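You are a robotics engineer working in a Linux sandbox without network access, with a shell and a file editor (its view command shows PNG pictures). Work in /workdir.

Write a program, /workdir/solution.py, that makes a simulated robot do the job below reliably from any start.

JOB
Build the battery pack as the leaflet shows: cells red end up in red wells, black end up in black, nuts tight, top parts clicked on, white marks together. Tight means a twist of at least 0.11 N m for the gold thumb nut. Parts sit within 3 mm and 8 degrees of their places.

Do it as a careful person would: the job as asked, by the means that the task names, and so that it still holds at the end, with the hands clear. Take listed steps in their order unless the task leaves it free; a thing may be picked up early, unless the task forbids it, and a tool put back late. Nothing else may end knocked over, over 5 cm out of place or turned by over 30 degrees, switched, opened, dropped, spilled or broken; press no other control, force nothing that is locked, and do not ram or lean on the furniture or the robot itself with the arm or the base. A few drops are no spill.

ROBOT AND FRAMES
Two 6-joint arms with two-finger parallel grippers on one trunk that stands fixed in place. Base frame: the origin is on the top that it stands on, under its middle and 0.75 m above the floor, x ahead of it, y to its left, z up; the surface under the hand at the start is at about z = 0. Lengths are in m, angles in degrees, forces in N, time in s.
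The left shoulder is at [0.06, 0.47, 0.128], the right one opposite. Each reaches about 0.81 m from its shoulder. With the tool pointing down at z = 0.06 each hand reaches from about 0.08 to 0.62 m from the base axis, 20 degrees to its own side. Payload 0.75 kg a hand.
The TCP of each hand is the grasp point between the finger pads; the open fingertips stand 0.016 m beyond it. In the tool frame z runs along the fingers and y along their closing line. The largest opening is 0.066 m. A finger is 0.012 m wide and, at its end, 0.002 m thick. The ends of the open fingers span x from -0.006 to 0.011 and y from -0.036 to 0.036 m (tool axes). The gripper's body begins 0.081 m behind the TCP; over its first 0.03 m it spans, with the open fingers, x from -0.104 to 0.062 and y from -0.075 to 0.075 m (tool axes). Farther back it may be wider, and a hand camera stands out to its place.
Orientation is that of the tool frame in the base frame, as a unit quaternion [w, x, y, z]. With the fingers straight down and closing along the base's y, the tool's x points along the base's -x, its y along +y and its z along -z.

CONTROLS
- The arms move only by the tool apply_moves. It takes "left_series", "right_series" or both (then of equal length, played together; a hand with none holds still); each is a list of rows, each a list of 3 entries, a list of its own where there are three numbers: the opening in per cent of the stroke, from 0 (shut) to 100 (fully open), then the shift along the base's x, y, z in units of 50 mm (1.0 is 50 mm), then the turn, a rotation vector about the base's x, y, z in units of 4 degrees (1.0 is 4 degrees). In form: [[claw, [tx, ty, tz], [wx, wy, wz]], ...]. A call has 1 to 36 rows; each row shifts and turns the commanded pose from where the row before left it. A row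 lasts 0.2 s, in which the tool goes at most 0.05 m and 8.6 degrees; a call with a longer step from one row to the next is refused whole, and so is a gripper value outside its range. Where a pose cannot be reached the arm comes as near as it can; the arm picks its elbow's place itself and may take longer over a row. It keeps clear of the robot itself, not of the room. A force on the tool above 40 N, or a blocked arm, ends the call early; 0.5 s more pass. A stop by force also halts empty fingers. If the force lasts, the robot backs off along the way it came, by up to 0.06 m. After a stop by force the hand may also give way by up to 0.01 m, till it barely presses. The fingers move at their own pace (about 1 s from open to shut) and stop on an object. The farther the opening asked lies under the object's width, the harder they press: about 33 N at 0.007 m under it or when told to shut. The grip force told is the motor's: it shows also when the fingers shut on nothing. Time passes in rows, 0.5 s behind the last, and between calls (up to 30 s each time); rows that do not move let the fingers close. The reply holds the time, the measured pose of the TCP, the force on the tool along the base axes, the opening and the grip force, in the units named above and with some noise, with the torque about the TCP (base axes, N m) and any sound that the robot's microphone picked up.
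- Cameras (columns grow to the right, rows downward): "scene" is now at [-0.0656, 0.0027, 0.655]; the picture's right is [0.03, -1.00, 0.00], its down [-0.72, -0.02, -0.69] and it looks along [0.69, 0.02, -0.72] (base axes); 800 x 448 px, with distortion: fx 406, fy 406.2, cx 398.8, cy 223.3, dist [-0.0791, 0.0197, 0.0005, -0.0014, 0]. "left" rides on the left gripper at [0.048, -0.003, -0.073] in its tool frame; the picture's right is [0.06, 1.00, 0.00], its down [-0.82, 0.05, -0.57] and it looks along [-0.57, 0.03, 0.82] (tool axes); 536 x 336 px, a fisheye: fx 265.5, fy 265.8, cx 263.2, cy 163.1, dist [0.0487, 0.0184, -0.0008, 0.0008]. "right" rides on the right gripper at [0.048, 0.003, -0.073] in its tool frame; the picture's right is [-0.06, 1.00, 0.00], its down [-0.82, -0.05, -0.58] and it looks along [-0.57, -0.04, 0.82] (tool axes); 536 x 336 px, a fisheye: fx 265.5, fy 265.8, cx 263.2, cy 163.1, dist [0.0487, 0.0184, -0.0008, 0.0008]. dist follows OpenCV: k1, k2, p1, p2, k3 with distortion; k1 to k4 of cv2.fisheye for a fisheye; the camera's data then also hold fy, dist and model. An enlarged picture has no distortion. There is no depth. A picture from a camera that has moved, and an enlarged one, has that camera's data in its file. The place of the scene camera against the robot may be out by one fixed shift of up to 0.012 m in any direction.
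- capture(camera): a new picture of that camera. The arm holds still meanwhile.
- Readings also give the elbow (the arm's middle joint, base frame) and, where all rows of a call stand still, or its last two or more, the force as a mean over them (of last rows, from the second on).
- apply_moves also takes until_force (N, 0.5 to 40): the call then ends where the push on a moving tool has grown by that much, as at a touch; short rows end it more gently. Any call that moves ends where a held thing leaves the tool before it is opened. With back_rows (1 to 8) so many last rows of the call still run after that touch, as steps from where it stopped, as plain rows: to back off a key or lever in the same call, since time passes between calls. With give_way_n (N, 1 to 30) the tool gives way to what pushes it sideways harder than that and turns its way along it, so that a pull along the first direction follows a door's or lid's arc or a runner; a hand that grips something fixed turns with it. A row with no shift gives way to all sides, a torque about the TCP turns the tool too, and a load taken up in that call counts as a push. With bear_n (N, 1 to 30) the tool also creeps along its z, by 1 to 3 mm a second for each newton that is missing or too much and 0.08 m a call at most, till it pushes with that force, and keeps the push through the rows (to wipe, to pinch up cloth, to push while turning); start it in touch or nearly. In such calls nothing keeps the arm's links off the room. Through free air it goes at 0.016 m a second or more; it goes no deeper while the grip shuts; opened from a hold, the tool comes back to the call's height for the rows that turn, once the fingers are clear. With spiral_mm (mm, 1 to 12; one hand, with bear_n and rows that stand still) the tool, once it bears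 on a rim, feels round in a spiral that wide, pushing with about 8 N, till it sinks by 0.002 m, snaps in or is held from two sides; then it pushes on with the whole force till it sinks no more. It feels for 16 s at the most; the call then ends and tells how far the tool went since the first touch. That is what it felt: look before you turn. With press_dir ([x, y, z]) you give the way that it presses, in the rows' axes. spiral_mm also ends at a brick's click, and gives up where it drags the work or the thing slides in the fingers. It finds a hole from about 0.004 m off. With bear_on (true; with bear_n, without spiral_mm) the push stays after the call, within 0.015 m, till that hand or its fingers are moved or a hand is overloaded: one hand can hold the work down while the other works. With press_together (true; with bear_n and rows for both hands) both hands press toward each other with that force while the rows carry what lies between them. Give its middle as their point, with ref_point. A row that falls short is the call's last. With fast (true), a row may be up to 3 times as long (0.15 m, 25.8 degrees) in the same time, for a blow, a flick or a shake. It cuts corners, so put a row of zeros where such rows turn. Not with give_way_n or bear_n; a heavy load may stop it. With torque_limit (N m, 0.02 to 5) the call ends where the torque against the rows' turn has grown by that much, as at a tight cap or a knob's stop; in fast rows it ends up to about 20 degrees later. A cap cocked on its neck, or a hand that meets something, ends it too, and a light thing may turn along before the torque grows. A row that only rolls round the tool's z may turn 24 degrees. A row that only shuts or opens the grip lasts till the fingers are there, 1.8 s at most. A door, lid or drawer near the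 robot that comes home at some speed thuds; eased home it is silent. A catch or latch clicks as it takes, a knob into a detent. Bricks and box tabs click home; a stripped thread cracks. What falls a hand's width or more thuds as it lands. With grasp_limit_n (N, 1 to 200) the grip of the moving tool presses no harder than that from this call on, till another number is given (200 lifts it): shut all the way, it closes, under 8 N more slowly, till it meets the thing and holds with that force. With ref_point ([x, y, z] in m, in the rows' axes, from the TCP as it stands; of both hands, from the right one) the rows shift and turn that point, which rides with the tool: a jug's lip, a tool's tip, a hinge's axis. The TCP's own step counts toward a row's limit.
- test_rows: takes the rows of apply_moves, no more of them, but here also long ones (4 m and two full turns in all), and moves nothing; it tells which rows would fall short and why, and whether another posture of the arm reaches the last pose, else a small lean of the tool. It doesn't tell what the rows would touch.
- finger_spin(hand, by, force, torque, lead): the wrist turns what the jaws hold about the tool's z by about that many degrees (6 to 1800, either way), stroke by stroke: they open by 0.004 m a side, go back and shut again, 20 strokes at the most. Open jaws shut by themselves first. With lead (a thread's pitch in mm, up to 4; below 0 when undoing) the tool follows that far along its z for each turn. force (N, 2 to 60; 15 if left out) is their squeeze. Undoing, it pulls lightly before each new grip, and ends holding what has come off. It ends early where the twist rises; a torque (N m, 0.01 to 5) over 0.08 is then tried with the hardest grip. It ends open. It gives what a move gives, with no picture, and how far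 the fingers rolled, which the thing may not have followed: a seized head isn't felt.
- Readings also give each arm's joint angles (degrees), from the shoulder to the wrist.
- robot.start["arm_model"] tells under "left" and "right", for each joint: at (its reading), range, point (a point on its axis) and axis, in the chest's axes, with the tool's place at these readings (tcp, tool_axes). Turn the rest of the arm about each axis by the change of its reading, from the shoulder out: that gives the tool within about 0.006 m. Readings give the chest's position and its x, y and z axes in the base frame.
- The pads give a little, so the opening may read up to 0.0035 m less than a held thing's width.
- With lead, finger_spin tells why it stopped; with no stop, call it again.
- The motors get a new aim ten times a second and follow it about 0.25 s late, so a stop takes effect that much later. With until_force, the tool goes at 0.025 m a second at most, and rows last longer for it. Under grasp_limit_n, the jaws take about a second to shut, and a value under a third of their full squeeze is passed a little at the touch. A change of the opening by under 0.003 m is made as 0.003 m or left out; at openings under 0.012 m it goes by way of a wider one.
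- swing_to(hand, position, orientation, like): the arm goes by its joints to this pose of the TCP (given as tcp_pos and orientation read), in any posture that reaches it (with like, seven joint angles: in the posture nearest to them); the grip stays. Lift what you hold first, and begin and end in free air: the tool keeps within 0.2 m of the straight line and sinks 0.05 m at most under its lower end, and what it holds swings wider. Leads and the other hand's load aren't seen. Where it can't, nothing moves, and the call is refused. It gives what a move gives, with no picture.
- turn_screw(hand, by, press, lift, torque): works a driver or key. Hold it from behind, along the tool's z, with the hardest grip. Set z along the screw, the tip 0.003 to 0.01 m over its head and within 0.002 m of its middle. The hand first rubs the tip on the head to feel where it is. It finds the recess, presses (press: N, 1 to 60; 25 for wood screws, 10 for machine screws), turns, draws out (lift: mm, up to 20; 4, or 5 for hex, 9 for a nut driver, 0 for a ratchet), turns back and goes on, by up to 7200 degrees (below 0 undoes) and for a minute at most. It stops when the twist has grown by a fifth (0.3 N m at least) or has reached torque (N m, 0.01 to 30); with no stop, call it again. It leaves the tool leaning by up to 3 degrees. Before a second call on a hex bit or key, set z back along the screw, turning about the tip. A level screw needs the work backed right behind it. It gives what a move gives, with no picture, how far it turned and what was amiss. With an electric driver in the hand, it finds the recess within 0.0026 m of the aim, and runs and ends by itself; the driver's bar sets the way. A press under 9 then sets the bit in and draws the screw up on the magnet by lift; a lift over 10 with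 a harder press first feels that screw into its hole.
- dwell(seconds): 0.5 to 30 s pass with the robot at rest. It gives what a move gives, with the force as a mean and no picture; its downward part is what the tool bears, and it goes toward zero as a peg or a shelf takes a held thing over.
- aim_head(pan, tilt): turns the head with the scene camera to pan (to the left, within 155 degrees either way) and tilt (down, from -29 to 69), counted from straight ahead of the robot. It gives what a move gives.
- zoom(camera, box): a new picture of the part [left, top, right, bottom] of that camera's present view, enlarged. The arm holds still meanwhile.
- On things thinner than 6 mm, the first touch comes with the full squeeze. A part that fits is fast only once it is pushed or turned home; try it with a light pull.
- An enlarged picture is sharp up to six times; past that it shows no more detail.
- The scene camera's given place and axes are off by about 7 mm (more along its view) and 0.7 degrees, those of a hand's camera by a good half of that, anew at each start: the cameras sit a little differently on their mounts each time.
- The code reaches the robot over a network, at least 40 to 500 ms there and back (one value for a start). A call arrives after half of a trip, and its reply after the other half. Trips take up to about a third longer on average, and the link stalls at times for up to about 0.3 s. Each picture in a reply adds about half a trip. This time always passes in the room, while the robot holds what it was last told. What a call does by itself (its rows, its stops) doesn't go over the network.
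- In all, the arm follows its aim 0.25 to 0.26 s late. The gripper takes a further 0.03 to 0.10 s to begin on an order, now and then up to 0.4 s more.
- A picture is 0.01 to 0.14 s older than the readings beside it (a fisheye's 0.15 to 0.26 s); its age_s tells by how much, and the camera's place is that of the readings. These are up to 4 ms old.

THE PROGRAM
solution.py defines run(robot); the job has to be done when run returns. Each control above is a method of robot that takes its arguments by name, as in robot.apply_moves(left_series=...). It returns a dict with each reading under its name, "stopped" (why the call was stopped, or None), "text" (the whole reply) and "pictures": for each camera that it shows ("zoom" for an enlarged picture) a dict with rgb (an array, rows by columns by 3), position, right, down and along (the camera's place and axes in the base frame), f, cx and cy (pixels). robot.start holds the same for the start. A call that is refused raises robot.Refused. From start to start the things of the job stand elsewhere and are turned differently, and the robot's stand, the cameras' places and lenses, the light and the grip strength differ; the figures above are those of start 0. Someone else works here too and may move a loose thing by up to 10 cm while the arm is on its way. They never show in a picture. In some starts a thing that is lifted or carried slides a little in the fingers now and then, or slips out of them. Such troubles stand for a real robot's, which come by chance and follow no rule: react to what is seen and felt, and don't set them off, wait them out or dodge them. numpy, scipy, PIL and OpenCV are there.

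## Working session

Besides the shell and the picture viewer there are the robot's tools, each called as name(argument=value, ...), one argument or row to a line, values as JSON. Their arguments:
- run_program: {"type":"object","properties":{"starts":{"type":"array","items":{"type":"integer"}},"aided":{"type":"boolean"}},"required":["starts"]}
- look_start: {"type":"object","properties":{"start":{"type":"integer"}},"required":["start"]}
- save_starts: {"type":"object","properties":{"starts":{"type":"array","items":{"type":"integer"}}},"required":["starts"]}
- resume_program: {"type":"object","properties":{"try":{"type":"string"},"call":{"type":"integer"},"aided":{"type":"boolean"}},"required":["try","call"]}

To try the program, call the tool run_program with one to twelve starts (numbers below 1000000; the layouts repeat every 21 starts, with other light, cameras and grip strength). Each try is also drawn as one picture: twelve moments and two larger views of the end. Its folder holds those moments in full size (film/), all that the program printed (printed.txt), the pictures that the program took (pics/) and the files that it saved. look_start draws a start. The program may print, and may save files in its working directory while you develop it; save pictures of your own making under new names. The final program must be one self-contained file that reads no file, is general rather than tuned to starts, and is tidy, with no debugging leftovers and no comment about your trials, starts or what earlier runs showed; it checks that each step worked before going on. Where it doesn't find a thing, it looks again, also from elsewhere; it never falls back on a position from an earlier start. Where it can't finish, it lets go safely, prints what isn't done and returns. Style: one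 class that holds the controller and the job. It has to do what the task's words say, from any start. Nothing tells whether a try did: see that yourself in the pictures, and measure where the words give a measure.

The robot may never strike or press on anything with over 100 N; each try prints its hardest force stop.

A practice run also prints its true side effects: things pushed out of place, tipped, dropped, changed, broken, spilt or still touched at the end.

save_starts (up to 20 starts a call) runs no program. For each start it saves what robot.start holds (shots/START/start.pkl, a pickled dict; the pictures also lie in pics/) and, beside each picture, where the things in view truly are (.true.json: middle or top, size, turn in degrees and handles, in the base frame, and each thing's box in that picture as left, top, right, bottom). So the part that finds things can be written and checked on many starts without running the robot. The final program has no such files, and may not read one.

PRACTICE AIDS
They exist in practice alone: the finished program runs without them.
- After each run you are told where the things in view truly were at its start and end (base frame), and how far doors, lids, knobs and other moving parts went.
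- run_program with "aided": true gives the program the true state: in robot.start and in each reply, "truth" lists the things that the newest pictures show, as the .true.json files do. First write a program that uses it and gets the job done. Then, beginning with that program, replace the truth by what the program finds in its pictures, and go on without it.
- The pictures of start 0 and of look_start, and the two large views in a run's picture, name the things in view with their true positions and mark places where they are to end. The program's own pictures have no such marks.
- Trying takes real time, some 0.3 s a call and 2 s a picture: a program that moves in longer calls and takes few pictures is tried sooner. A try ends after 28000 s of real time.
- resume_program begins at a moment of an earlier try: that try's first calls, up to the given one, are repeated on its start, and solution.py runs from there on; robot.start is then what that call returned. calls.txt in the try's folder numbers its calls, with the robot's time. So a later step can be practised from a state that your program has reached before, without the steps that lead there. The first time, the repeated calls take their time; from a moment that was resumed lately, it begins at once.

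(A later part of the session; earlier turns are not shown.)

```bash
cd /workdir; cat src/25_parts.py src/30_vision.py
```

```text
# ---------------------------------------------------------------- the kit

WELLS = [(x, y, RED if (x > 0) == (y == 0) else BLACK) for x in (16.5, -16.5) for y in (38, 0, -38)]
POSTS = (78, -78)
TRAY_FLOOR, WELL_FLOOR, SPACER_SEAT, COVER_SEAT, STUD_TOP = 5, 12, 56, 93, 107
CELL_LENGTH, COVER_THICKNESS = 65, 4
STUD_AT, SOCKET_AT, FRAME_AT = (12, 40), (-12, 16), (0, -27)

HOLDER = solid(*[tube(colour, x, y, (WELL_FLOOR, 26), 13.45, 9.6) for x, y, colour in WELLS],
               *[tube(WHITE, x, y, (WELL_FLOOR - 0.2, WELL_FLOOR + 0.1), 6) for x, y, _ in WELLS],
               *[tube(BLACK, 0, y, (WELL_FLOOR, SPACER_SEAT), 8.3) for y in POSTS],
               *[tube(BLACK, 0, y, (SPACER_SEAT, COVER_SEAT), 5) for y in POSTS],
               *[tube(STEEL, 0, y, (COVER_SEAT, STUD_TOP), 2.4) for y in POSTS],
               box(YELLOW, 34.3, 75.2, (WELL_FLOOR, 20), 7.6, 9), box(WHITE, 38, 0, (WELL_FLOOR, 12.2), 4.6, 35))
HOLDER_PLATE = solid(box(GREY, 0, 0, (0, WELL_FLOOR), 45, 95))
TRAY = solid(box(GREY, 0, 0, (-TRAY_FLOOR, 0), 140, 420), *frame(GREY, 0, 0, (0, 4.4), 140, 420, 3.8),
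             *[tube(GREY, x, y, (0, 14), 12.9, 10.5) for x in (25, 85) for y in (-170, -225, -280)],
             *[box(GREY, -75, -250 + y, (0, 11.5), 34.7, 3.7) for y in (-55, 55)],
             *[box(GREY, -80, 250 + y, (0, 11.5), 32.5, 3.7) for y in (-55, 55)],
             box(GREY, 0, 250, (0, 8.4), 5.5, 17))
BENCH = solid(box(MAT, -150, 0, (-TRAY_FLOOR - 30, -TRAY_FLOOR), 340, 700))

LEAFLET_FOOT = solid(box(STEEL, 0, 0, (0, 2), 96, 210))
LEAFLET_SHEET = solid(hull(WHITE, [(x + dx, y, z + 0.6 * dx) for x, z in ((96, 4), (-54, 265)) for dx in (0, -3)
                                   for y in (-210, 210)]))
LEAFLET_RIBS = solid(hull(ANY, [(x, y, z) for x, z in ((90, 2), (-85, 2), (-25, 200)) for y in (-128, 128)]))

UPRIGHT, INVERTED, ON_SIDE, ON_EDGE = np.eye(3), turn(180 * X), turn(90 * Y), turn(90 * X)
SPINS = np.arange(0, 360, 15)
LEANS = np.arange(-175, 181, 5)


def grasps(point, width, azimuths, cost=0.0, leans=LEANS, deeper=0.0):
    """Grasps with the fingertips' middle at a point of the part, for each azimuth and lean of the tool."""
    found = []
    for azimuth, lean in itertools.product(azimuths, leans):
        ahead = deeper * np.sin(np.radians(lean)) * turn(azimuth * Z) @ X
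        found.append(Record(T=pose(point + ahead, tool(azimuth, lean)) @ pose(-TIP), width=width, cost=cost))
    return found


def kind(name, shape, colours, spins, rests, holds, gates, push):
    """A kind of part.

    colours mark it in a picture, spins are the turns that leave it alike and rests its ways to lie;
    gates are the heights over its seat at which it meets something, and push is the force that seats it.
    """
    shape.least, shape.ample, shape.probes = 3, 25, thinned(shape.points, 6)
    return Record(name=name, shape=shape, colours=colours, spins=hinge(2, np.array(spins)), rests=rests,
                  grasps=holds, gates=gates, push=push)


FROM_ABOVE, FROM_BELOW = LEANS[np.abs(LEANS) <= 90], LEANS[np.abs(LEANS) >= 90]
ALONG_X, ALONG_Y = (0, 180), (90, 270)

CELL = kind('cell', solid(tube(BLACK, 0, 0, (0, 11.3), 9), tube(TEAL, 0, 0, (11.3, 52.7), 9),
                          tube(RED, 0, 0, (52.7, CELL_LENGTH), 9), tube(STEEL, 0, 0, (CELL_LENGTH, 65.2), 4.2)),
            [TEAL], SPINS, [UPRIGHT, INVERTED, ON_SIDE],
            [grasp for depth, cost in ((15, 0), (10, 1)) for z, leans in ((65 - depth, FROM_ABOVE), (depth, FROM_BELOW))
             for grasp in grasps(z * Z, 18, [0], cost, leans, 2.5)], [14], 10)
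SPACER = kind('spacer frame', solid(*[tube(WHITE, x, y, (0, 10), 12.85, 9.6) for x, y, _ in WELLS],
                                    *[tube(WHITE, 0, y, (0, 10), 10.5, 5.6) for y in POSTS],
                                    box(WHITE, 0, 0, (0, 10), 4, 70),
                                    *[box(WHITE, x, y, (3, 10), 2.6, 8) for x in (-16.5, 16.5) for y in (-19, 19)]),
              [WHITE], (0, 180), [UPRIGHT],
              [g for y in (0, 38, -38) for g in grasps(np.array([0, y, 3]), 58.7, ALONG_Y, abs(y) / 20, FROM_ABOVE, 2)] +
              grasps(np.array([0, -78, 3]), 21, range(30, 151, 15), 4, FROM_ABOVE, 2) +
              grasps(np.array([0, -78, 3]), 21, range(210, 331, 15), 4, FROM_ABOVE, 2), [51, 37, 21], 6)
LINK = kind('link', solid(*[tube(ORANGE, x, 0, (0, 10), 12.45) for x in (-16.5, 16.5)],
                          box(ORANGE, 0, 0, (7, 10), 16.5, 9), box(ORANGE, 0, 0, (10, 22), 16, 5.9)),
            [ORANGE], (0, 180), [UPRIGHT, INVERTED, ON_EDGE],
            grasps(np.array([0, 0, 15]), 12, [0], 0, FROM_ABOVE) +
            grasps(np.array([0, 0, 15.5]), 32, [90], 0.5, FROM_ABOVE, 1) +
            grasps(np.array([0, 0, 5]), 58, [90], 2, LEANS), [6], 8)
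COVER = kind('cover', solid(box(BLUE, 0, 0, (0, COVER_THICKNESS), 27.8, 91.9),
                            *[tube(BLACK, 0, y, (3.9, 4.05), 3.3) for y in POSTS],
                            tube(YELLOW, *STUD_AT, (4, 13.3), 5.4), box(GREEN, *SOCKET_AT, (4, 12), 5.4, 17.1),
                            *frame(BLACK, *FRAME_AT, (4, 9.3), 12.8, 20.8, 2.4),
                            box(WHITE, 17.1, FRAME_AT[1], (4, 4.2), 2.2, 6)),
             [BLUE], (0,), [UPRIGHT, INVERTED],
             grasps(np.array([0, 0, 1.5]), 56, ALONG_Y, 0, LEANS) +
             [g for y in (-30, 30) for g in grasps(np.array([0, y, 1.5]), 56, ALONG_Y, 2, LEANS)], [14], 5)
NUT = kind('nut', solid(tube(GOLD, 0, 0, (0, 5), 6.3), tube(GOLD, 0, 0, (5, 14), 11),
                        tube(BLACK, 0, 0, (-0.05, 14.05), 2.7)),
           [GOLD], SPINS, [UPRIGHT, turn(45 * Y), INVERTED, ON_SIDE], grasps(np.array([0, 0, 8]), 22, [0], 0, LEANS, 2), [10], 3)
CAP = kind('cap', solid(tube(YELLOW, 0, 0, (0, 15.5), 8.8)),
           [GOLD], SPINS, [UPRIGHT, ON_SIDE], grasps(np.array([0, 0, 8]), 17.6, [0], 0, LEANS, 2), [9.5], 28)
FUSE = kind('fuse', solid(box(GREEN, 0, 0, (9.8, 28), 3.8, 14), box(GREEN, 0, 0, (28, 31), 4.9, 14.6),
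                          *[box(WHITE, 0, y, (0, 9.8), 0.4, 4.1) for y in (-8.5, 8.5)]),
            [GREEN], (0, 180), [turn(86 * Y), UPRIGHT],
            grasps(np.array([0, 0, 19]), 28, [0], 0.5, LEANS) +
            grasps(np.array([0, 0, 18]), 8, [90], 0, FROM_ABOVE), [8], 28)
MODULE = kind('module', solid(box(BLACK, 0, 0, (0, 10.2), 9.9, 18.1), box(RED, 0, 0, (10.2, 12), 12.55, 20.05),
                              *[box(BLACK, -3, y, (12, 12.4), 5.3, 4.1) for y in (-12, 0, 12)],
                              box(WHITE, 9.9, 0, (12, 12.2), 2.1, 7)),
              [RED], (0,), [UPRIGHT, INVERTED],
              grasps(np.array([0, 0, 9.5]), 25, ALONG_Y, 0, LEANS) +
              grasps(np.array([0, 0, 9.5]), 40, ALONG_X, 0.3, LEANS), [5.5], 28)
BASE = kind('holder', HOLDER, [RED], (0,), [UPRIGHT], [], [], 0)
KIT = [(COVER, 1), (CELL, 6), (SPACER, 1), (LINK, 3), (FUSE, 1), (MODULE, 1), (NUT, 2), (CAP, 1)]
# ---------------------------------------------------------------- vision

def camera_pose(picture):
    u, _, vt = np.linalg.svd(np.column_stack([picture['right'], picture['down'], picture['along']]))
    return pose(1000 * np.array(picture['position']), u @ vt)


def zoom_box(picture, points):
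    """The part of a camera's distorted picture that holds these points of its frame."""
    k, size = picture['dist'], np.array(picture['rgb'].shape[1::-1])
    out, ahead = norm(points[:, :2], axis=1, keepdims=True) + 1e-9, points[:, 2:]
    r = np.minimum(np.arctan2(out, ahead), 1) if len(k) == 4 else np.minimum(out / np.maximum(ahead, 1), 1.5)
    pixels = [picture['cx'], picture['cy']] + picture['f'] * r * (1 + k[0] * r ** 2 + k[1] * r ** 4) * points[:, :2] / out
    low, high = np.clip([pixels.min(0), pixels.max(0)], 0, size)
    half = np.maximum((high - low) / 2, 40)
    centre = np.clip((low + high) / 2, half, size - half)
    return [int(edge) for edge in np.r_[centre - half, centre + half]]


def make_view(picture, T, scene):
    """A pinhole picture of a scene from camera pose T, balanced so that the tray comes out mid grey."""
    rgb = picture['rgb'].astype(np.float32)
    view = Record(T=T, scene=scene, f=picture['f'], centre=np.array([picture['cx'], picture['cy']]),
                  size=np.array(rgb.shape[1::-1]), shares={})
    few = rgb[::4, ::4].reshape(-1, 3)
    value = few.max(1)
    grey = few[(value - few.min(1) < 0.17 * value) & (value > 62) & (value < 215)]
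    if len(grey) > 0.03 * len(few):
        rgb *= 128 / np.median(grey, axis=0)
    view.rgb = cv2.GaussianBlur(rgb, (0, 0), 0.7)
    return view


def project(view, points):
    p = place(inverse(view.T), points)
    return view.centre + view.f * p[..., :2] / np.maximum(p[..., 2:], 1)


def sight(view, pixels):
    """The unit rays through pixels."""
    p = (np.asarray(pixels, float) - view.centre) / view.f
    return unit(np.concatenate([p, np.ones_like(p[..., :1])], -1)) @ view.T[:3, :3].T


def at_height(view, pixels, z):
    rays = sight(view, pixels)
    return view.T[:3, 3] + rays * (z - view.T[2, 3]) / np.minimum(rays[..., 2:], -1e-3)


def in_frame(view, pixels, margin=3):
    return ((pixels > margin) & (pixels < view.size - 1 - margin)).all(-1)


def pixels_per_mm(view, point):
    return view.f / max((point - view.T[:3, 3]) @ view.T[:3, 2], 20)


def among(thing, things):
    return any(thing is other for other in things)


def colour_shares(rgb):
    """How well each pixel of a float image fits each colour class, from 0 to 1, along a new last axis."""
    hue, saturation, value = cv2.split(cv2.cvtColor(rgb, cv2.COLOR_RGB2HSV))
    lit = ramp(saturation * value, 8, 22)

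    def vivid(centre, width, least):
        return ramp(np.abs(wrap(hue - centre)), width + 7, width) * ramp(saturation, least - 0.12, least + 0.05) * lit

    plain = 1 - ramp(saturation, 0.2, 0.38) * lit
    shares = [vivid(357, 11, 0.33), vivid(24, 8, 0.38), vivid(54, 17, 0.36), vivid(49, 9, 0.42), vivid(130, 14, 0.52),
              vivid(187, 12, 0.45), vivid(226, 14, 0.35), plain * ramp(value, 85, 165), plain * ramp(value, 115, 70),
              plain * ramp(value, 20, 45) * ramp(value, 225, 180), plain,
              vivid(150, 18, 0.18), np.ones_like(hue)]
    return np.stack(shares, -1)


def coarse_shares(view, cell):
    """The colour shares of the view in square cells of so many pixels, with a stricter white."""
    if cell not in view.shares:
        width, height = view.size // cell
        small = cv2.resize(view.rgb[:height * cell, :width * cell], (width, height), interpolation=cv2.INTER_AREA)
        shares = colour_shares(small).astype(np.float32)
        shares[..., WHITE] *= ramp(small.max(2), 145, 180)
        view.shares[cell] = shares
    return view.shares[cell]


def visible_edges(view, thing):
    """The body's edge points that the view should show, with what it should show to either side of them."""
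    eye = view.T[:3, 3]
    local, tangents = outline(thing.shape, place(inverse(thing.T), eye))
    points = place(thing.T, local)
    pixels = project(view, points)
    index = np.flatnonzero(in_frame(view, pixels, 6) & ((points - eye) @ view.T[:3, 2] > 25))
    distance = norm(points[index] - eye, axis=1)
    index = index[cast(view.scene, eye, unit(points[index] - eye))[0] > distance - 0.5]
    along = unit(project(view, points[index] + 0.1 * tangents[index] @ thing.T[:3, :3].T) - pixels[index])
    across = along[:, ::-1] * [1, -1]
    slot = np.c_[pixels[index] // 5, np.abs(along[:, 0]) > 0.7]
    single = np.unique(slot, axis=0, return_index=True)[1]
    index, across = index[single], across[single]
    _, colours, normals, _ = cast(view.scene, eye, sight(view, np.vstack([pixels[index] + s * across for s in (-2, 2)])))
    colours, normals = colours.reshape(2, -1), normals.reshape(2, -1, 3)
    shade = BRIGHTNESS[colours] * (0.5 + 0.5 * np.maximum(normals[..., 2], 0))
    alike = (normals[0] * normals[1]).sum(1) > 0.7
    creased = ~alike & (np.abs(shade[0] - shade[1]) > 0.15 * shade.max(0)) & ~np.isin(colours[0], (BLACK, GOLD))
    keep = (colours[0] != colours[1]) | creased
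    plain = np.isin(colours, (BLACK, GREY, WHITE)).all(0) | (colours[0] == colours[1])
    contrast = np.log(shade[1] / shade[0])
    rise = np.where(plain & (np.abs(contrast) > 0.3), np.sign(contrast), 0)
    return Record(local=local[index[keep]], across=across[keep], colours=colours[:, keep], rise=rise[keep])


def edge_scores(view, pixels, edges, reach):
    """How much the picture looks like each expected edge, at each whole step across it within reach."""
    steps = np.arange(-reach - 4, reach + 5)
    along = edges.across[:, ::-1] * [1, -1]
    grid = pixels[:, None] + steps[:, None] * edges.across[:, None]
    profile = sum(cv2.remap(view.rgb, (grid + s * along[:, None]).astype(np.float32), None, cv2.INTER_LINEAR,
                            borderMode=cv2.BORDER_REPLICATE) for s in (-1.3, 0, 1.3)) / 3
    change = (profile[:, 2:] - profile[:, :-2]) / 2
    slope = norm(change, axis=2)
    shares = colour_shares(profile)
    rows = np.arange(len(pixels))
    before, after = shares[rows, 1:-7, edges.colours[0]], shares[rows, 7:-1, edges.colours[1]]
    swapped = shares[rows, 1:-7, edges.colours[1]] * shares[rows, 7:-1, edges.colours[0]]
    differ = ((edges.colours[0] != edges.colours[1]) & (edges.rise == 0))[:, None]
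    inner = slope[:, 3:-3]
    score = inner / (inner + 6) * ramp(inner, 1.2, 2.5) * (0.12 + 0.88 * before) * (0.12 + 0.88 * after)
    score *= np.where(differ, 1 - 0.7 * swapped, 1) * (change[:, 3:-3].sum(2) * edges.rise[:, None] >= 0)
    return score, slope[:, 2:-2]


def find_edges(view, thing, reach):
    """The body's visible edge points, with where the picture shows each of them and how surely."""
    edges = visible_edges(view, thing)
    edges.pixels, edges.sure, edges.reach = project(view, place(thing.T, edges.local)), np.zeros(0), reach
    if len(edges.local):
        score, slope = edge_scores(view, edges.pixels, edges, reach)
        steps = np.arange(-reach, reach + 1)
        score = score * (slope[:, 1:-1] >= np.maximum(slope[:, :-2], slope[:, 2:]))
        best = (score * np.exp(-0.4 * (steps / reach) ** 2)).argmax(1)
        rows = np.arange(len(best))
        a, b, c = (slope[rows, best + k] for k in range(3))
        offset = steps[best] + np.clip(0.5 * (a - c) / np.minimum(a - 2 * b + c, -1e-6), -0.5, 0.5)
        edges.pixels += offset[:, None] * edges.across
        edges.sure = np.where(score[rows, best] > 0.06, score[rows, best], 0)
    return edges


def edge_errors(view, thing, edges):
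    return ((edges.pixels - project(view, place(thing.T, edges.local))) * edges.across).sum(1)


def agreement(views, thing):
    """The share of the body's expected edges that the views show, and the number of those expected."""
    hits = []
    for view in views:
        edges = find_edges(view, thing, 3)
        slack = np.clip(0.45 * pixels_per_mm(view, middle(thing)), 1.4, 2.5)
        hits += list((edges.sure > 0.12) & (np.abs(edge_errors(view, thing, edges)) < slack))
    return sum(hits) / (len(hits) + 2), len(hits)


def freedom(members, pivot, shift, twist):
    """One unknown motion of bodies or views, with its expected shift and twist about a pivot."""
    spread = np.r_[np.ones(3) * shift, np.ones(3) * twist]
    return Record(members=members, pivot=np.array(pivot, float), step=np.zeros(6), prior=np.diag(spread ** 2))


def adjust(matches, freedoms, strictness):
    """One robust least-squares step of the freedoms toward matched edge points."""
    H = block_diag(*[inverse(f.prior) for f in freedoms])
    g = -H @ np.concatenate([f.step for f in freedoms])
    for view, thing, edges in matches:
        points, error = place(thing.T, edges.local), edge_errors(view, thing, edges)
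        seen = place(inverse(view.T), points)
        pull = np.c_[edges.across, -(edges.across * seen[:, :2]).sum(1) / seen[:, 2]]
        pull = (pull * view.f / seen[:, 2:]) @ view.T[:3, :3].T
        J = np.zeros((len(points), len(g)))
        for k, f in enumerate(freedoms):
            sign = among(thing, f.members) - among(view, f.members)
            if sign:
                J[:, 6 * k:6 * k + 6] = sign * np.c_[pull, np.radians(np.cross(points - f.pivot, pull))]
        tolerance = edges.reach / strictness
        weight = edges.sure / (1 + (error / tolerance) ** 2) ** 2
        weight *= 60 / (60 + weight.sum()) * 3 / max(tolerance, 1) ** 2
        H += J.T @ (weight[:, None] * J)
        g += J.T @ (weight * error)
    covariance = inverse(H)
    for k, (f, step) in enumerate(zip(freedoms, (covariance @ g).reshape(-1, 6))):
        motion = shifted(about(f.pivot, step[3:]), step[:3])
        for member in f.members:
            member.T = motion @ member.T
        f.step, f.pivot = f.step + step, f.pivot + step[:3]
        f.doubt = covariance[6 * k:6 * k + 6, 6 * k:6 * k + 6]


def fit(pairs, freedoms, reach):
    """Moves the freedoms till the edges of each (view, body) pair lie on those of the picture, within reach."""
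    for share in (1, 0.7, 0.4, 0.2, 0):
        matches = [(view, thing, find_edges(view, thing, int(np.clip(
            share * reach * pixels_per_mm(view, middle(thing)), 3, 24)))) for view, thing in pairs]
        for strictness in (1.7, 2.5, 3.3):
            adjust(matches, freedoms, strictness)


def best_shift(view, bodies, reach):
    """The shift in pixels, within reach, that lays the bodies' colours best over the picture, and how well."""
    pixels = project(view, np.vstack([place(b.T, b.shape.points) for b in bodies]))
    low, high = np.maximum(pixels.min(0) - 12, 0), np.minimum(pixels.max(0) + 12, view.size - 1)
    if (high - low < 12).any():
        return np.zeros(2), 0.0
    cell = int(np.clip(np.sqrt(np.prod(high - low)) / 45, 2, 6))
    shares = coarse_shares(view, cell)
    low, high = (low // cell).astype(int), np.minimum(high // cell, np.array(shares.shape[1::-1]) - 1).astype(int)
    grid = np.stack(np.meshgrid(*map(np.arange, low, high + 1)), -1)
    _, colour, _, which = cast(view.scene, view.T[:3, 3], sight(view, (grid.reshape(-1, 2) + 0.5) * cell - 0.5))
    colour, which = colour.reshape(grid.shape[:2]), which.reshape(grid.shape[:2])
    own = np.isin(which, [i for i, b in enumerate(view.scene) if among(b, bodies)])
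    span = int(reach // cell) + 1
    total, area = np.zeros((2 * span + 1,) * 2, np.float32), 0
    for paint in range(GREY):
        mask = (own & (colour == paint)).astype(np.float32)
        if mask.sum() > 3:
            rim = cv2.dilate(mask, np.ones((7, 7))) * (colour != paint) * (own | (colour != BLACK))
            worth = (0.4 if paint in (BLACK, WHITE) else 1) / np.sqrt(mask.sum())
            window = np.pad(shares[..., paint], span)[low[1]:high[1] + 2 * span + 1, low[0]:high[0] + 2 * span + 1]
            kernel = mask - rim * min(1, 0.8 * mask.sum() / (rim.sum() + 1))
            total += worth * cv2.matchTemplate(window, kernel.astype(np.float32), cv2.TM_CCORR)
            area += worth * mask.sum()
    if not area:
        return np.zeros(2), 0.0
    offsets = np.stack(np.meshgrid(*[np.arange(-span, span + 1)] * 2), -1) * cell
    total = total / area * (1 - 0.1 * (offsets ** 2).sum(-1) / reach ** 2)
    best = np.unravel_index(total.argmax(), total.shape)
    return offsets[best].astype(float), float(total[best])


def rough_fit(groups, freedoms, reach):
    """Moves the freedoms till the colours of each (view, bodies) group lie over those of the picture."""
    matches = []
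    for view, bodies in groups:
        edges = visible_edges(view, bodies[0])
        if len(edges.local) > 10:
            point = edges.local.mean(0)
            shift, score = best_shift(view, bodies, reach * pixels_per_mm(view, place(bodies[0].T, point)))
            if score > 0.25:
                pixel = project(view, place(bodies[0].T, point)) + shift
                matches.append((view, bodies[0], Record(local=np.array([point, point]), across=np.eye(2), reach=30,
                                                        pixels=np.array([pixel, pixel]), sure=np.full(2, 600.0))))
    for _ in range(2):
        adjust(matches, freedoms, 1)
```

```bash
cd /workdir; cat src/35_search.py src/40_class.py
```

```text
# ---------------------------------------------------------------- finding things

def unexplained(view):
    """A copy of the view in which the parts of its scene are painted over."""
    cell = 2
    vivid = coarse_shares(view, cell)[..., :BLACK].max(2) > 0.2
    rows, columns = np.nonzero(vivid)
    colours = cast(view.scene, view.T[:3, 3], sight(view, (np.c_[columns, rows] + 0.5) * cell - 0.5))[1]
    known = np.zeros(vivid.shape, np.uint8)
    known[rows, columns] = colours < BLACK
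    known = cv2.resize(cv2.dilate(known, np.ones((3, 3))), tuple(view.size), interpolation=cv2.INTER_NEAREST)
    return Record(**{**vars(view), 'shares': {}, 'rgb': np.where(known[..., None], np.float32(128), view.rgb)})


def blobs(view, colour):
    """The middles of the patches of a colour at the height of the tray, with their areas, largest first."""
    cell = 2
    mask = cv2.morphologyEx((coarse_shares(view, cell)[..., colour] > 0.5).astype(np.uint8), cv2.MORPH_OPEN,
                            np.ones((2, 2)))
    count, labels = cv2.connectedComponents(cv2.dilate(mask, np.ones((3, 3))))
    found = []
    for k in range(1, count):
        pixels = (np.argwhere((labels == k) & (mask > 0))[:, ::-1] + 0.5) * cell - 0.5
        point = at_height(view, pixels.mean(0), 15)
        found.append(Record(pixel=pixels.mean(0), point=point,
                            area=len(pixels) * (cell / pixels_per_mm(view, point)) ** 2))
    return sorted(found, key=lambda blob: -blob.area)


def laid(view, kind, R, pixel, floor):
    """The pose of a part, turned by R, that rests on the floor with its middle at a pixel."""
    centre = R @ kind.shape.middle
    rise = centre[2] - (kind.shape.points @ R[2]).min()
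    point = at_height(view, pixel, floor(at_height(view, pixel, TRAY_FLOOR + rise)) + rise)
    return pose(point - centre, R)


def recognise(view, blob, kinds, floor):
    """The part of one of these kinds that best explains a blob; its score is the share of its edges that show."""
    scene, tried = view.scene, []
    scale = pixels_per_mm(view, blob.point)
    for kind in kinds:
        size = kind.shape.radius
        for R in kind.rests:
            guesses = []
            for yaw in range(0, 360 // len(kind.spins) if abs(R[2, 2]) > 0.9 else 360, 15):
                part = body(kind.shape, laid(view, kind, turn(yaw * Z) @ R, blob.pixel, floor), kind=kind)
                view.scene = scene + [part]
                shift, part.overlap = best_shift(view, [part], 0.8 * size * scale)
                part.T = laid(view, kind, part.T[:3, :3], blob.pixel + shift, floor)
                guesses.append(part)
            for part in sorted(guesses, key=lambda guess: -guess.overlap)[:2 if len(kind.spins) > 1 else 4]:
                view.scene = scene + [part]
                tilt = max(size / 18, 2.5)
                fit([(view, part)], [freedom([part], middle(part), [10, 10, size / 12], [tilt, tilt, 10])],
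                    0.14 * size)
                share, count = agreement([view], part)
                part.score = share * min(1, best_shift(view, [part], 2)[1] + 0.3)
                part.worth = (part.score - 0.3) * np.sqrt(count) * (1 if R is kind.rests[0] else 0.75)
                tried.append(part)
    view.scene = scene
    return max(tried, key=lambda part: part.worth)


def leaflet_pose(view):
    """Where the leaflet's foot best fits a patch without mat that has mat behind it and to its sides."""
    step, half = 3, LEAFLET_FOOT.high[:2]
    grid = np.stack(np.meshgrid(np.arange(-100, 520, step), np.arange(-600, 600, step), [0], indexing='ij'), -1)[:, :, 0]
    mat = cv2.remap(coarse_shares(view, 2)[..., MAT], (project(view, grid) / 2).astype(np.float32), None,
                    cv2.INTER_LINEAR)
    patch = np.stack(np.meshgrid(np.arange(-180, 181, step), np.arange(-270, 271, step), indexing='ij'), -1)
    found = []
    for yaw in range(-20, 21, 2):
        local = patch @ turn(yaw * Z)[:2, :2]
        outside = (np.abs(local) - half).max(2)
        inside, border = (band & (local[..., 0] < 20) for band in (outside < 0, np.abs(outside - 8) < 8))
        fits = cv2.matchTemplate(mat, (border / border.sum() - 2 * inside / inside.sum()).astype(np.float32),
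                                 cv2.TM_CCORR)
        i, j = np.unravel_index(fits.argmax(), fits.shape)
        found.append(Record(score=fits[i, j], T=pose(grid[i, j] - np.r_[patch[0, 0], 0], turn(yaw * Z))))
    return max(found, key=lambda guess: guess.score)
# ---------------------------------------------------------------- the controller and the job

class PackBuilder:
    """Drives the arms and cameras, keeps a model of the bench, and builds the pack.

    A step that does not work out raises RuntimeError; the job then looks at the bench anew and tries again.
    """

    def __init__(self, robot):
        self.robot = robot
        self.lenses = dict(robot.start['pictures'])
        self.fixtures, self.parts = [], []
        self.eye = self.holder = None
        self.arms = [self.new_arm('left', 1), self.new_arm('right', -1)]

    # ------------------------------------------------------------ readings

    def new_arm(self, name, side):
        arm = Record(name=name, side=side, shoulder=np.array([60, 470 * side, 128]), claw=100, held=None,
                     errors=np.zeros(len(ERROR_SPREAD)), doubt=np.diag(ERROR_SPREAD ** 2), way=np.zeros(6), T=None)
        self.read_arm(arm, self.robot.start)
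        arm.given_mount = arm.mount = inverse(tool_pose(arm.shoulder, arm.read)) @ camera_pose(self.lenses[name])
        self.trust(arm)
        return arm

    def call(self, control, **arguments):
        reply = getattr(self.robot, control)(**arguments)
        for arm in self.arms:
            if arm.name + '_tcp_pos' in reply:
                self.read_arm(arm, reply)
        return reply

    def read_arm(self, arm, reply):
        arm.opening = 1000 * reply[arm.name + '_opening']
        R = Rotation.from_quat(np.roll(reply[arm.name + '_orientation'], -1)).as_matrix()
        self.follow(arm, pose(1000 * np.array(reply[arm.name + '_tcp_pos']), R))

    def follow(self, arm, reading):
        """Takes in a reading of the hand's pose; what was known to hold only near the last one fades."""
        arm.read = joint_angles(arm.shoulder, reading)
        if arm.T is not None:
            fade = np.ones(len(arm.errors))
            fade[-6:] = np.exp(-apart(arm.T, true_pose(arm, arm.read)) @ [1, 3] / 200)
            arm.errors, arm.doubt = fade * arm.errors, np.outer(fade, fade) * arm.doubt
            arm.doubt += np.diag((1 - fade ** 2) * ERROR_SPREAD ** 2)
        self.picture_arm(arm)

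    def picture_arm(self, arm):
        arm.base, arm.T = arm.shoulder + arm.errors[6:9], true_pose(arm, arm.read)
        arm.bodies = arm_bodies(arm.base, arm.T, arm.opening)
        if arm.held:
            arm.held.T = arm.T @ arm.grip

    def other(self, arm):
        return self.arms[arm is self.arms[0]]

    # ------------------------------------------------------------ moving

    def trust(self, arm):
        """Takes a free arm to be at rest where its command, its sag and its friction put it."""
        arm.aim = arm.read
        arm.command = tool_pose(arm.shoulder, arm.read + sag(arm.read) + FRICTION * arm.way)

    def drive(self, arm, path, rest=1, loads=None):
        """Plays a path of joint readings; each joint is led by its sag, its friction and the torque it is to give."""
        rows = []
        for k, read in enumerate(path):
            load = 0 if loads is None else loads[k] / STIFFNESS
            arm.way = np.where(np.abs(read - arm.aim) > 0.003, np.sign(read - arm.aim), arm.way)
            target = tool_pose(arm.shoulder, read + sag(read) + FRICTION * arm.way + load)
            twist = twist_between(arm.command, target)
            count = int(max(norm(twist[:3]) / 48, norm(twist[3:]) / 8.3)) + 1
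            rows += [[arm.claw, list(twist[:3] / count / 50), list(twist[3:] / count / 4)]] * count
            arm.aim, arm.command = read, target
        rows += [[arm.claw, [0, 0, 0], [0, 0, 0]]] * rest
        for first in range(0, len(rows), 36):
            reply = self.call('apply_moves', **{arm.name + '_series': rows[first:first + 36]})
            if reply['stopped'] or 'out of reach' in reply['text']:
                self.trust(arm)
                raise RuntimeError(f"the {arm.name} arm stopped: {reply['stopped'] or 'out of reach'}")

    def set_jaws(self, arm, opening):
        arm.claw = float(np.clip(100 * opening / FULL_OPENING, 0, 100))
        self.drive(arm, [], rest=3)

    def glide(self, arm, T, pace=10):
        """Moves the hand on a straight line."""
        start = true_pose(arm, arm.aim)
        count = int(apart(start, T) @ [1, 3] / pace) + 1
        self.drive(arm, [reading_for(arm, between(start, T, (k + 1) / count)) for k in range(count)])

    def nudge(self, arm, T, point, slack, pace=6):
        """Moves the hand a short way, sparing joints that would have to turn back against their friction.

        slack tells how much a miss of the point and of the hand's turn matters along each axis.
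        """
        wanted = wrap(reading_for(arm, T) - arm.aim)
        J = jacobian(arm.base, arm.aim + arm.errors[:6], point) / np.array(slack)[:, None]
        choices = []
        for used in itertools.product((0, 1), repeat=6):
            A = J * used
            step = np.linalg.solve(A.T @ A + 1e-3 * np.eye(6), A.T @ J @ wanted)
            unsure = (step * arm.way < 0) * 0.7 * FRICTION + 0.03 * np.abs(step) + 0.01 * np.array(used)
            choices.append((norm(J @ (step - wanted)) ** 2 + norm(J * unsure) ** 2, step))
        step = min(choices, key=lambda choice: choice[0])[1]
        distance = norm(jacobian(arm.base, arm.aim)[:3] @ step)
        count = int(distance / pace) + 1
        path = [arm.aim + step * (k + 1) / count for k in range(count)]
        if distance < 3 * count:    # the robot ignores very small steps unless a larger one follows
            path.insert(-1, path[-1] - 1.2 * np.eye(6)[5] * (arm.way[5] or 1))
        self.drive(arm, path)

    def settle(self, arm, T, point, slack, tries=6):
        """Nudges a free hand till it is at a pose, within the slack."""
        local = place(inverse(T), point)
        for _ in range(tries):
            self.trust(arm)
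            miss = np.r_[place(arm.T, local) - point, twist_between(T, arm.T)[3:]]
            if norm(miss / slack) < 1.2:
                break
            self.nudge(arm, T, point, slack)
        self.trust(arm)

    def obstacles(self, arm=None, without=None):
        """All that an arm must not run into."""
        held = [one.held for one in self.arms] + [without]
        bodies = self.fixtures + [part for part in self.parts if not among(part, held)]
        return obstacle_set(bodies + (self.other(arm).bodies if arm else []))

    def travel(self, arm, T, opening=None):
        """Swings the arm by its joints to a pose, raised at the shoulder as far as the things on the way ask."""
        if opening is not None:
            arm.claw = float(np.clip(100 * opening / FULL_OPENING, 0, 100))
        start, goal, obstacles = arm.read, reading_for(arm, T), self.obstacles(arm)

        def rows_for(a, b):
            return max(np.abs(b - a).max() / 6, apart(true_pose(arm, a), true_pose(arm, b))[0] / 35) + 1e-3

        def cost_of(a, b, limit):
            cost = 0.15 * rows_for(a, b)
            for share in np.linspace(1, 0, int(1.5 * rows_for(a, b)) + 1, endpoint=False):
                hand = true_pose(arm, a + share * (b - a))
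                held = [body(arm.held.shape, hand @ arm.grip)] if arm.held else []
                cost += crowding(arm_bodies(arm.base, hand, arm.opening) + held, obstacles)
                if cost > limit:
                    break
            return cost

        best, corners = 3 * BLOCKED, None
        for lifts in sorted(itertools.product((0, 4, 9, 16, 26, 40), repeat=2), key=sum):
            way = [start, start - lifts[0] * np.eye(6)[1], goal - lifts[1] * np.eye(6)[1], goal]
            cost = 0.15 * sum(map(rows_for, way, way[1:]))
            for a, b in ((way[1], way[2]), (way[0], way[1]), (way[2], way[3])):
                if cost < best and norm(b - a) > 0:
                    cost += cost_of(a, b, best - cost) - 0.15 * rows_for(a, b)
            if cost < best:
                best, corners = cost, way
        if corners is None:
            raise RuntimeError(f'no clear way for the {arm.name} arm')
        marks = np.cumsum([0] + list(map(rows_for, corners, corners[1:])))
        count = int(marks[-1]) + 4
        speeds = np.minimum(np.minimum(np.arange(1, count + 1) / 2, np.arange(count, 0, -1) / 4), 1)
        along = np.cumsum(speeds) / speeds.sum() * marks[-1]
        self.trust(arm)
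        self.drive(arm, np.array([np.interp(along, marks, joint) for joint in np.transpose(corners)]).T)
        self.trust(arm)

    def park(self, arm):
        T = pose([330, 620 * arm.side, 260], tool(30 * arm.side, 0))
        if apart(arm.T, T)[0] > 60:
            self.travel(arm, T)

    # ------------------------------------------------------------ looking

    def scene(self):
        return self.fixtures + self.parts + self.arms[0].bodies + self.arms[1].bodies

    def head_view(self, points):
        picture = self.call('zoom', camera='scene', box=zoom_box(self.lenses['scene'], place(inverse(self.eye), points)))
        return make_view(picture['pictures']['zoom'], self.eye, self.scene())

    def hand_view(self, arm, points):
        box = zoom_box(self.lenses[arm.name], place(inverse(arm.T @ arm.mount), points))
        picture = self.call('zoom', camera=arm.name, box=box)['pictures']['zoom']
        self.follow(arm, camera_pose(picture) @ inverse(arm.given_mount))
        return make_view(picture, arm.T @ arm.mount, [thing for thing in self.scene() if not among(thing, arm.bodies[4:])])

    def both_views(self, arm, points):
        head, hand = self.head_view(points), self.hand_view(arm, points)
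        head.scene = self.scene()
        return head, hand

    def hand_freedom(self, arm, view):
        """The unknown motion of a hand with all that rides on it, as far as the arm's errors leave it open."""
        free = freedom([view] + arm.bodies + ([arm.held] if arm.held else []), arm.T[:3, 3], 1, 1)
        free.map = error_map(arm, arm.read)
        free.prior = free.map @ arm.doubt @ free.map.T + np.diag(np.repeat([0.15, 0.04], 3) ** 2)
        return free

    def learn(self, arm, free, view):
        """Updates the arm's errors from where its hand was seen."""
        gain = arm.doubt @ free.map.T @ inverse(free.prior)
        seen = arm.bodies[4].T
        arm.errors = arm.errors + gain @ free.step
        arm.doubt = arm.doubt - gain @ (free.prior - free.doubt) @ gain.T
        arm.errors[-6:] += twist_between(true_pose(arm, arm.read), seen)
        arm.mount = inverse(seen) @ view.T
        if arm.held:
            arm.grip = inverse(seen) @ arm.held.T
        self.picture_arm(arm)

    def look(self, arm, points, subjects, reach=3):
        """Measures a hand and some parts from both sides. Subjects pairs each part with its doubt in mm and degrees."""
        head, hand = views = self.both_views(arm, points)
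        free = self.hand_freedom(arm, hand)
        parts = [part for part, _, _ in subjects]
        marks = [self.holder, self.tray] + [part for part in self.parts if part.seated and not among(part, parts)]
        pairs = list(itertools.product(views, parts + arm.bodies[:2])) + [(hand, mark) for mark in marks]
        fit(pairs, [free, freedom([hand], hand.T[:3, 3], 0.15, 0.05)]
            + [freedom([part], middle(part), shift, twist) for part, shift, twist in subjects], reach)
        for part in parts:
            part.score = agreement(views, part)[0]
        self.learn(arm, free, hand)
        return views

    def floor(self, point):
        return TRAY_FLOOR * (np.abs(place(inverse(self.holder.T), point)[:2]) < TRAY.high[:2]).all()

    def find_fixtures(self):
        """Finds the holder on its tray, which also tells how the head camera truly sits, and the leaflet."""
        self.call('aim_head', pan=0, tilt=52)
        self.lenses['scene'] = self.call('capture', camera='scene')['pictures']['scene']
        self.eye = camera_pose(self.lenses['scene'])
        for y in (0, 200, -200):
            view = self.head_view(around([490, y, 20], [170, 250, 20]))
            found = [recognise(view, blob, [BASE], lambda _: TRAY_FLOOR + WELL_FLOOR)
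                     for blob in blobs(view, RED) if 300 < blob.point[0] < 700 and blob.area > 500]
            if any(holder.score > 0.5 for holder in found):
                break
        else:
            raise RuntimeError('the holder was not found')
        seen = max(found, key=lambda holder: holder.score).T
        T = pose([*seen[:2, 3], TRAY_FLOOR], turn(heading(seen[:, 0]) * Z))
        self.eye = shifted(self.eye, T[:3, 3] - seen[:3, 3])
        self.fixtures = [body(shape, T) for shape in (HOLDER, TRAY, HOLDER_PLATE, BENCH)]
        self.holder, self.tray = self.fixtures[:2]
        close = self.head_view(place(T, around([0, 0, 50], [60, 110, 60])))
        views = self.tiles() + [close]
        frees = [freedom(views, self.eye[:3, 3], 7, 0.7), freedom(self.fixtures, T[:3, 3], [30, 30, 0.01], [0.001, 0.001, 3])]
        fit([(close, self.holder)], frees, 5)
        fit([(close, self.holder)] + [(view, self.tray) for view in views[:-1]], frees, 8)
        self.eye = close.T
        view = self.head_view(around([200, 0, 0], [170, 480, 0]))
        leaflet = [body(shape, leaflet_pose(view).T) for shape in (LEAFLET_FOOT, LEAFLET_SHEET, LEAFLET_RIBS)]
        view.scene += leaflet
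        fit([(view, thing) for thing in leaflet[:2]], [freedom(leaflet, middle(leaflet[0]), [10, 10, 0.01], [0.01, 0.01, 3])], 8)
        if agreement([view], leaflet[0])[0] > 0.3:
            self.fixtures += leaflet

    def tiles(self):
        return [self.head_view(place(self.holder.T, around([-10, y, 20], [190, 230, 20]))) for y in (0, -360, 360)]

    def missing(self):
        return [kind for kind, count in KIT if sum(part.kind is kind for part in self.parts) < count]

    def search(self, view):
        """Adds the missing parts that a view shows."""
        for colour in (BLUE, TEAL, WHITE, ORANGE, GREEN, RED, GOLD):
            tried = []
            while kinds := [kind for kind in self.missing() if colour in kind.colours]:
                rest = unexplained(view)
                fresh = [blob for blob in blobs(rest, colour) if blob.area > 120 and in_frame(view, blob.pixel, 40)
                         and self.on_bench(blob.point) and all(norm(blob.pixel - pixel) > 5 for pixel in tried)]
                if not fresh:
                    break
                tried.append(fresh[0].pixel)
                part = recognise(rest, fresh[0], kinds, self.floor)
                if part.score > 0.36:
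                    part.seated = False
                    self.parts.append(part)
                    view.scene = view.scene + [part]

    def on_bench(self, point):
        x, y, _ = place(inverse(self.holder.T), point)
        return -260 < x < 200 and abs(y) < 620

    def loose(self, kind=None):
        return [part for part in self.parts if not part.seated and kind in (None, part.kind)
                and not among(part, [arm.held for arm in self.arms])]

    def survey(self):
        """Forgets the loose parts that are no longer where they were, and looks for those that are missing."""
        views = self.tiles()
        for part in self.loose():
            share, count = agreement(views, part)
            if count > 15 and share < 0.3:
                self.parts = [one for one in self.parts if one is not part]
        for view in views:
            view.scene = self.scene()
            self.search(view)

    def go_to_best(self, arm, poses, opening):
        obstacles = self.obstacles(arm)
        costs = posture_cost(arm, np.array(poses)) + [crowding(arm_bodies(arm.base, T, 90), obstacles) for T in poses]
        self.travel(arm, poses[costs.argmin()], opening)

    def find_mount(self, arm):
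        """Finds how a hand's camera truly sits, from the fingers seen against the tray."""
        spots = [place(self.holder.T, [x, arm.side * y, z]) for x in (-90, -50) for y in (230, 300) for z in (125, 150)]
        self.go_to_best(arm, [pose(spot, tool(0, 0)) for spot in spots], 30)
        view = self.hand_view(arm, place(arm.T, around(TIP - 15 * Z, [20, 35, 25])))
        start, found = view.T, []
        for along in (-7, 0, 7):
            view.T = shifted(start, along * arm.T[:3, 2])
            free = freedom([view], view.T[:3, 3], 4, 0.3)
            rough_fit([(view, arm.bodies[:4])], [free], 12)
            fit([(view, tip) for tip in arm.bodies[:2]], [free], 3)
            found.append((sum(agreement([view], tip)[0] for tip in arm.bodies[:2]), view.T))
        arm.mount = inverse(arm.T) @ max(found, key=lambda one: one[0])[1]

    def calibrate(self, arm):
        """Learns an arm's errors from views of the holder in several postures."""
        self.find_mount(arm)
        centre = place(self.holder.T, [0, 0, 30])
        azimuth = heading(centre - arm.base)
        for turned, lean, rolled, reach in ((0, 20, 0, 45), (25, 35, 35, 25), (-25, 25, -35, 15)):
            self.go_to_best(arm, [pose(centre + lift * Z, tool(azimuth + turned, lean + more) @ turn(rolled * Z))
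                                  @ pose([-40, 0, -140]) for more in (0, 10, 20) for lift in (0, 30, 60, 90)], 30)
            head, hand = self.both_views(arm, np.vstack([place(arm.T, around(TIP - 15 * Z, [20, 35, 25])),
                                                         place(self.holder.T, around([0, 0, 50], [45, 95, 55]))]))
            free = self.hand_freedom(arm, hand)
            rough_fit([(hand, [self.holder]), (head, arm.bodies[:5])], [free], reach)
            marks = [(hand, self.holder), (hand, self.tray)]
            fit(marks, [free], 8)
            fit(marks + list(itertools.product((head, hand), arm.bodies[:2])), [free, freedom([hand], hand.T[:3, 3], 1, 0.2)], 3)
            if agreement([hand], self.holder)[0] > 0.4:
                self.learn(arm, free, hand)
            self.picture_arm(arm)
        self.park(arm)
```

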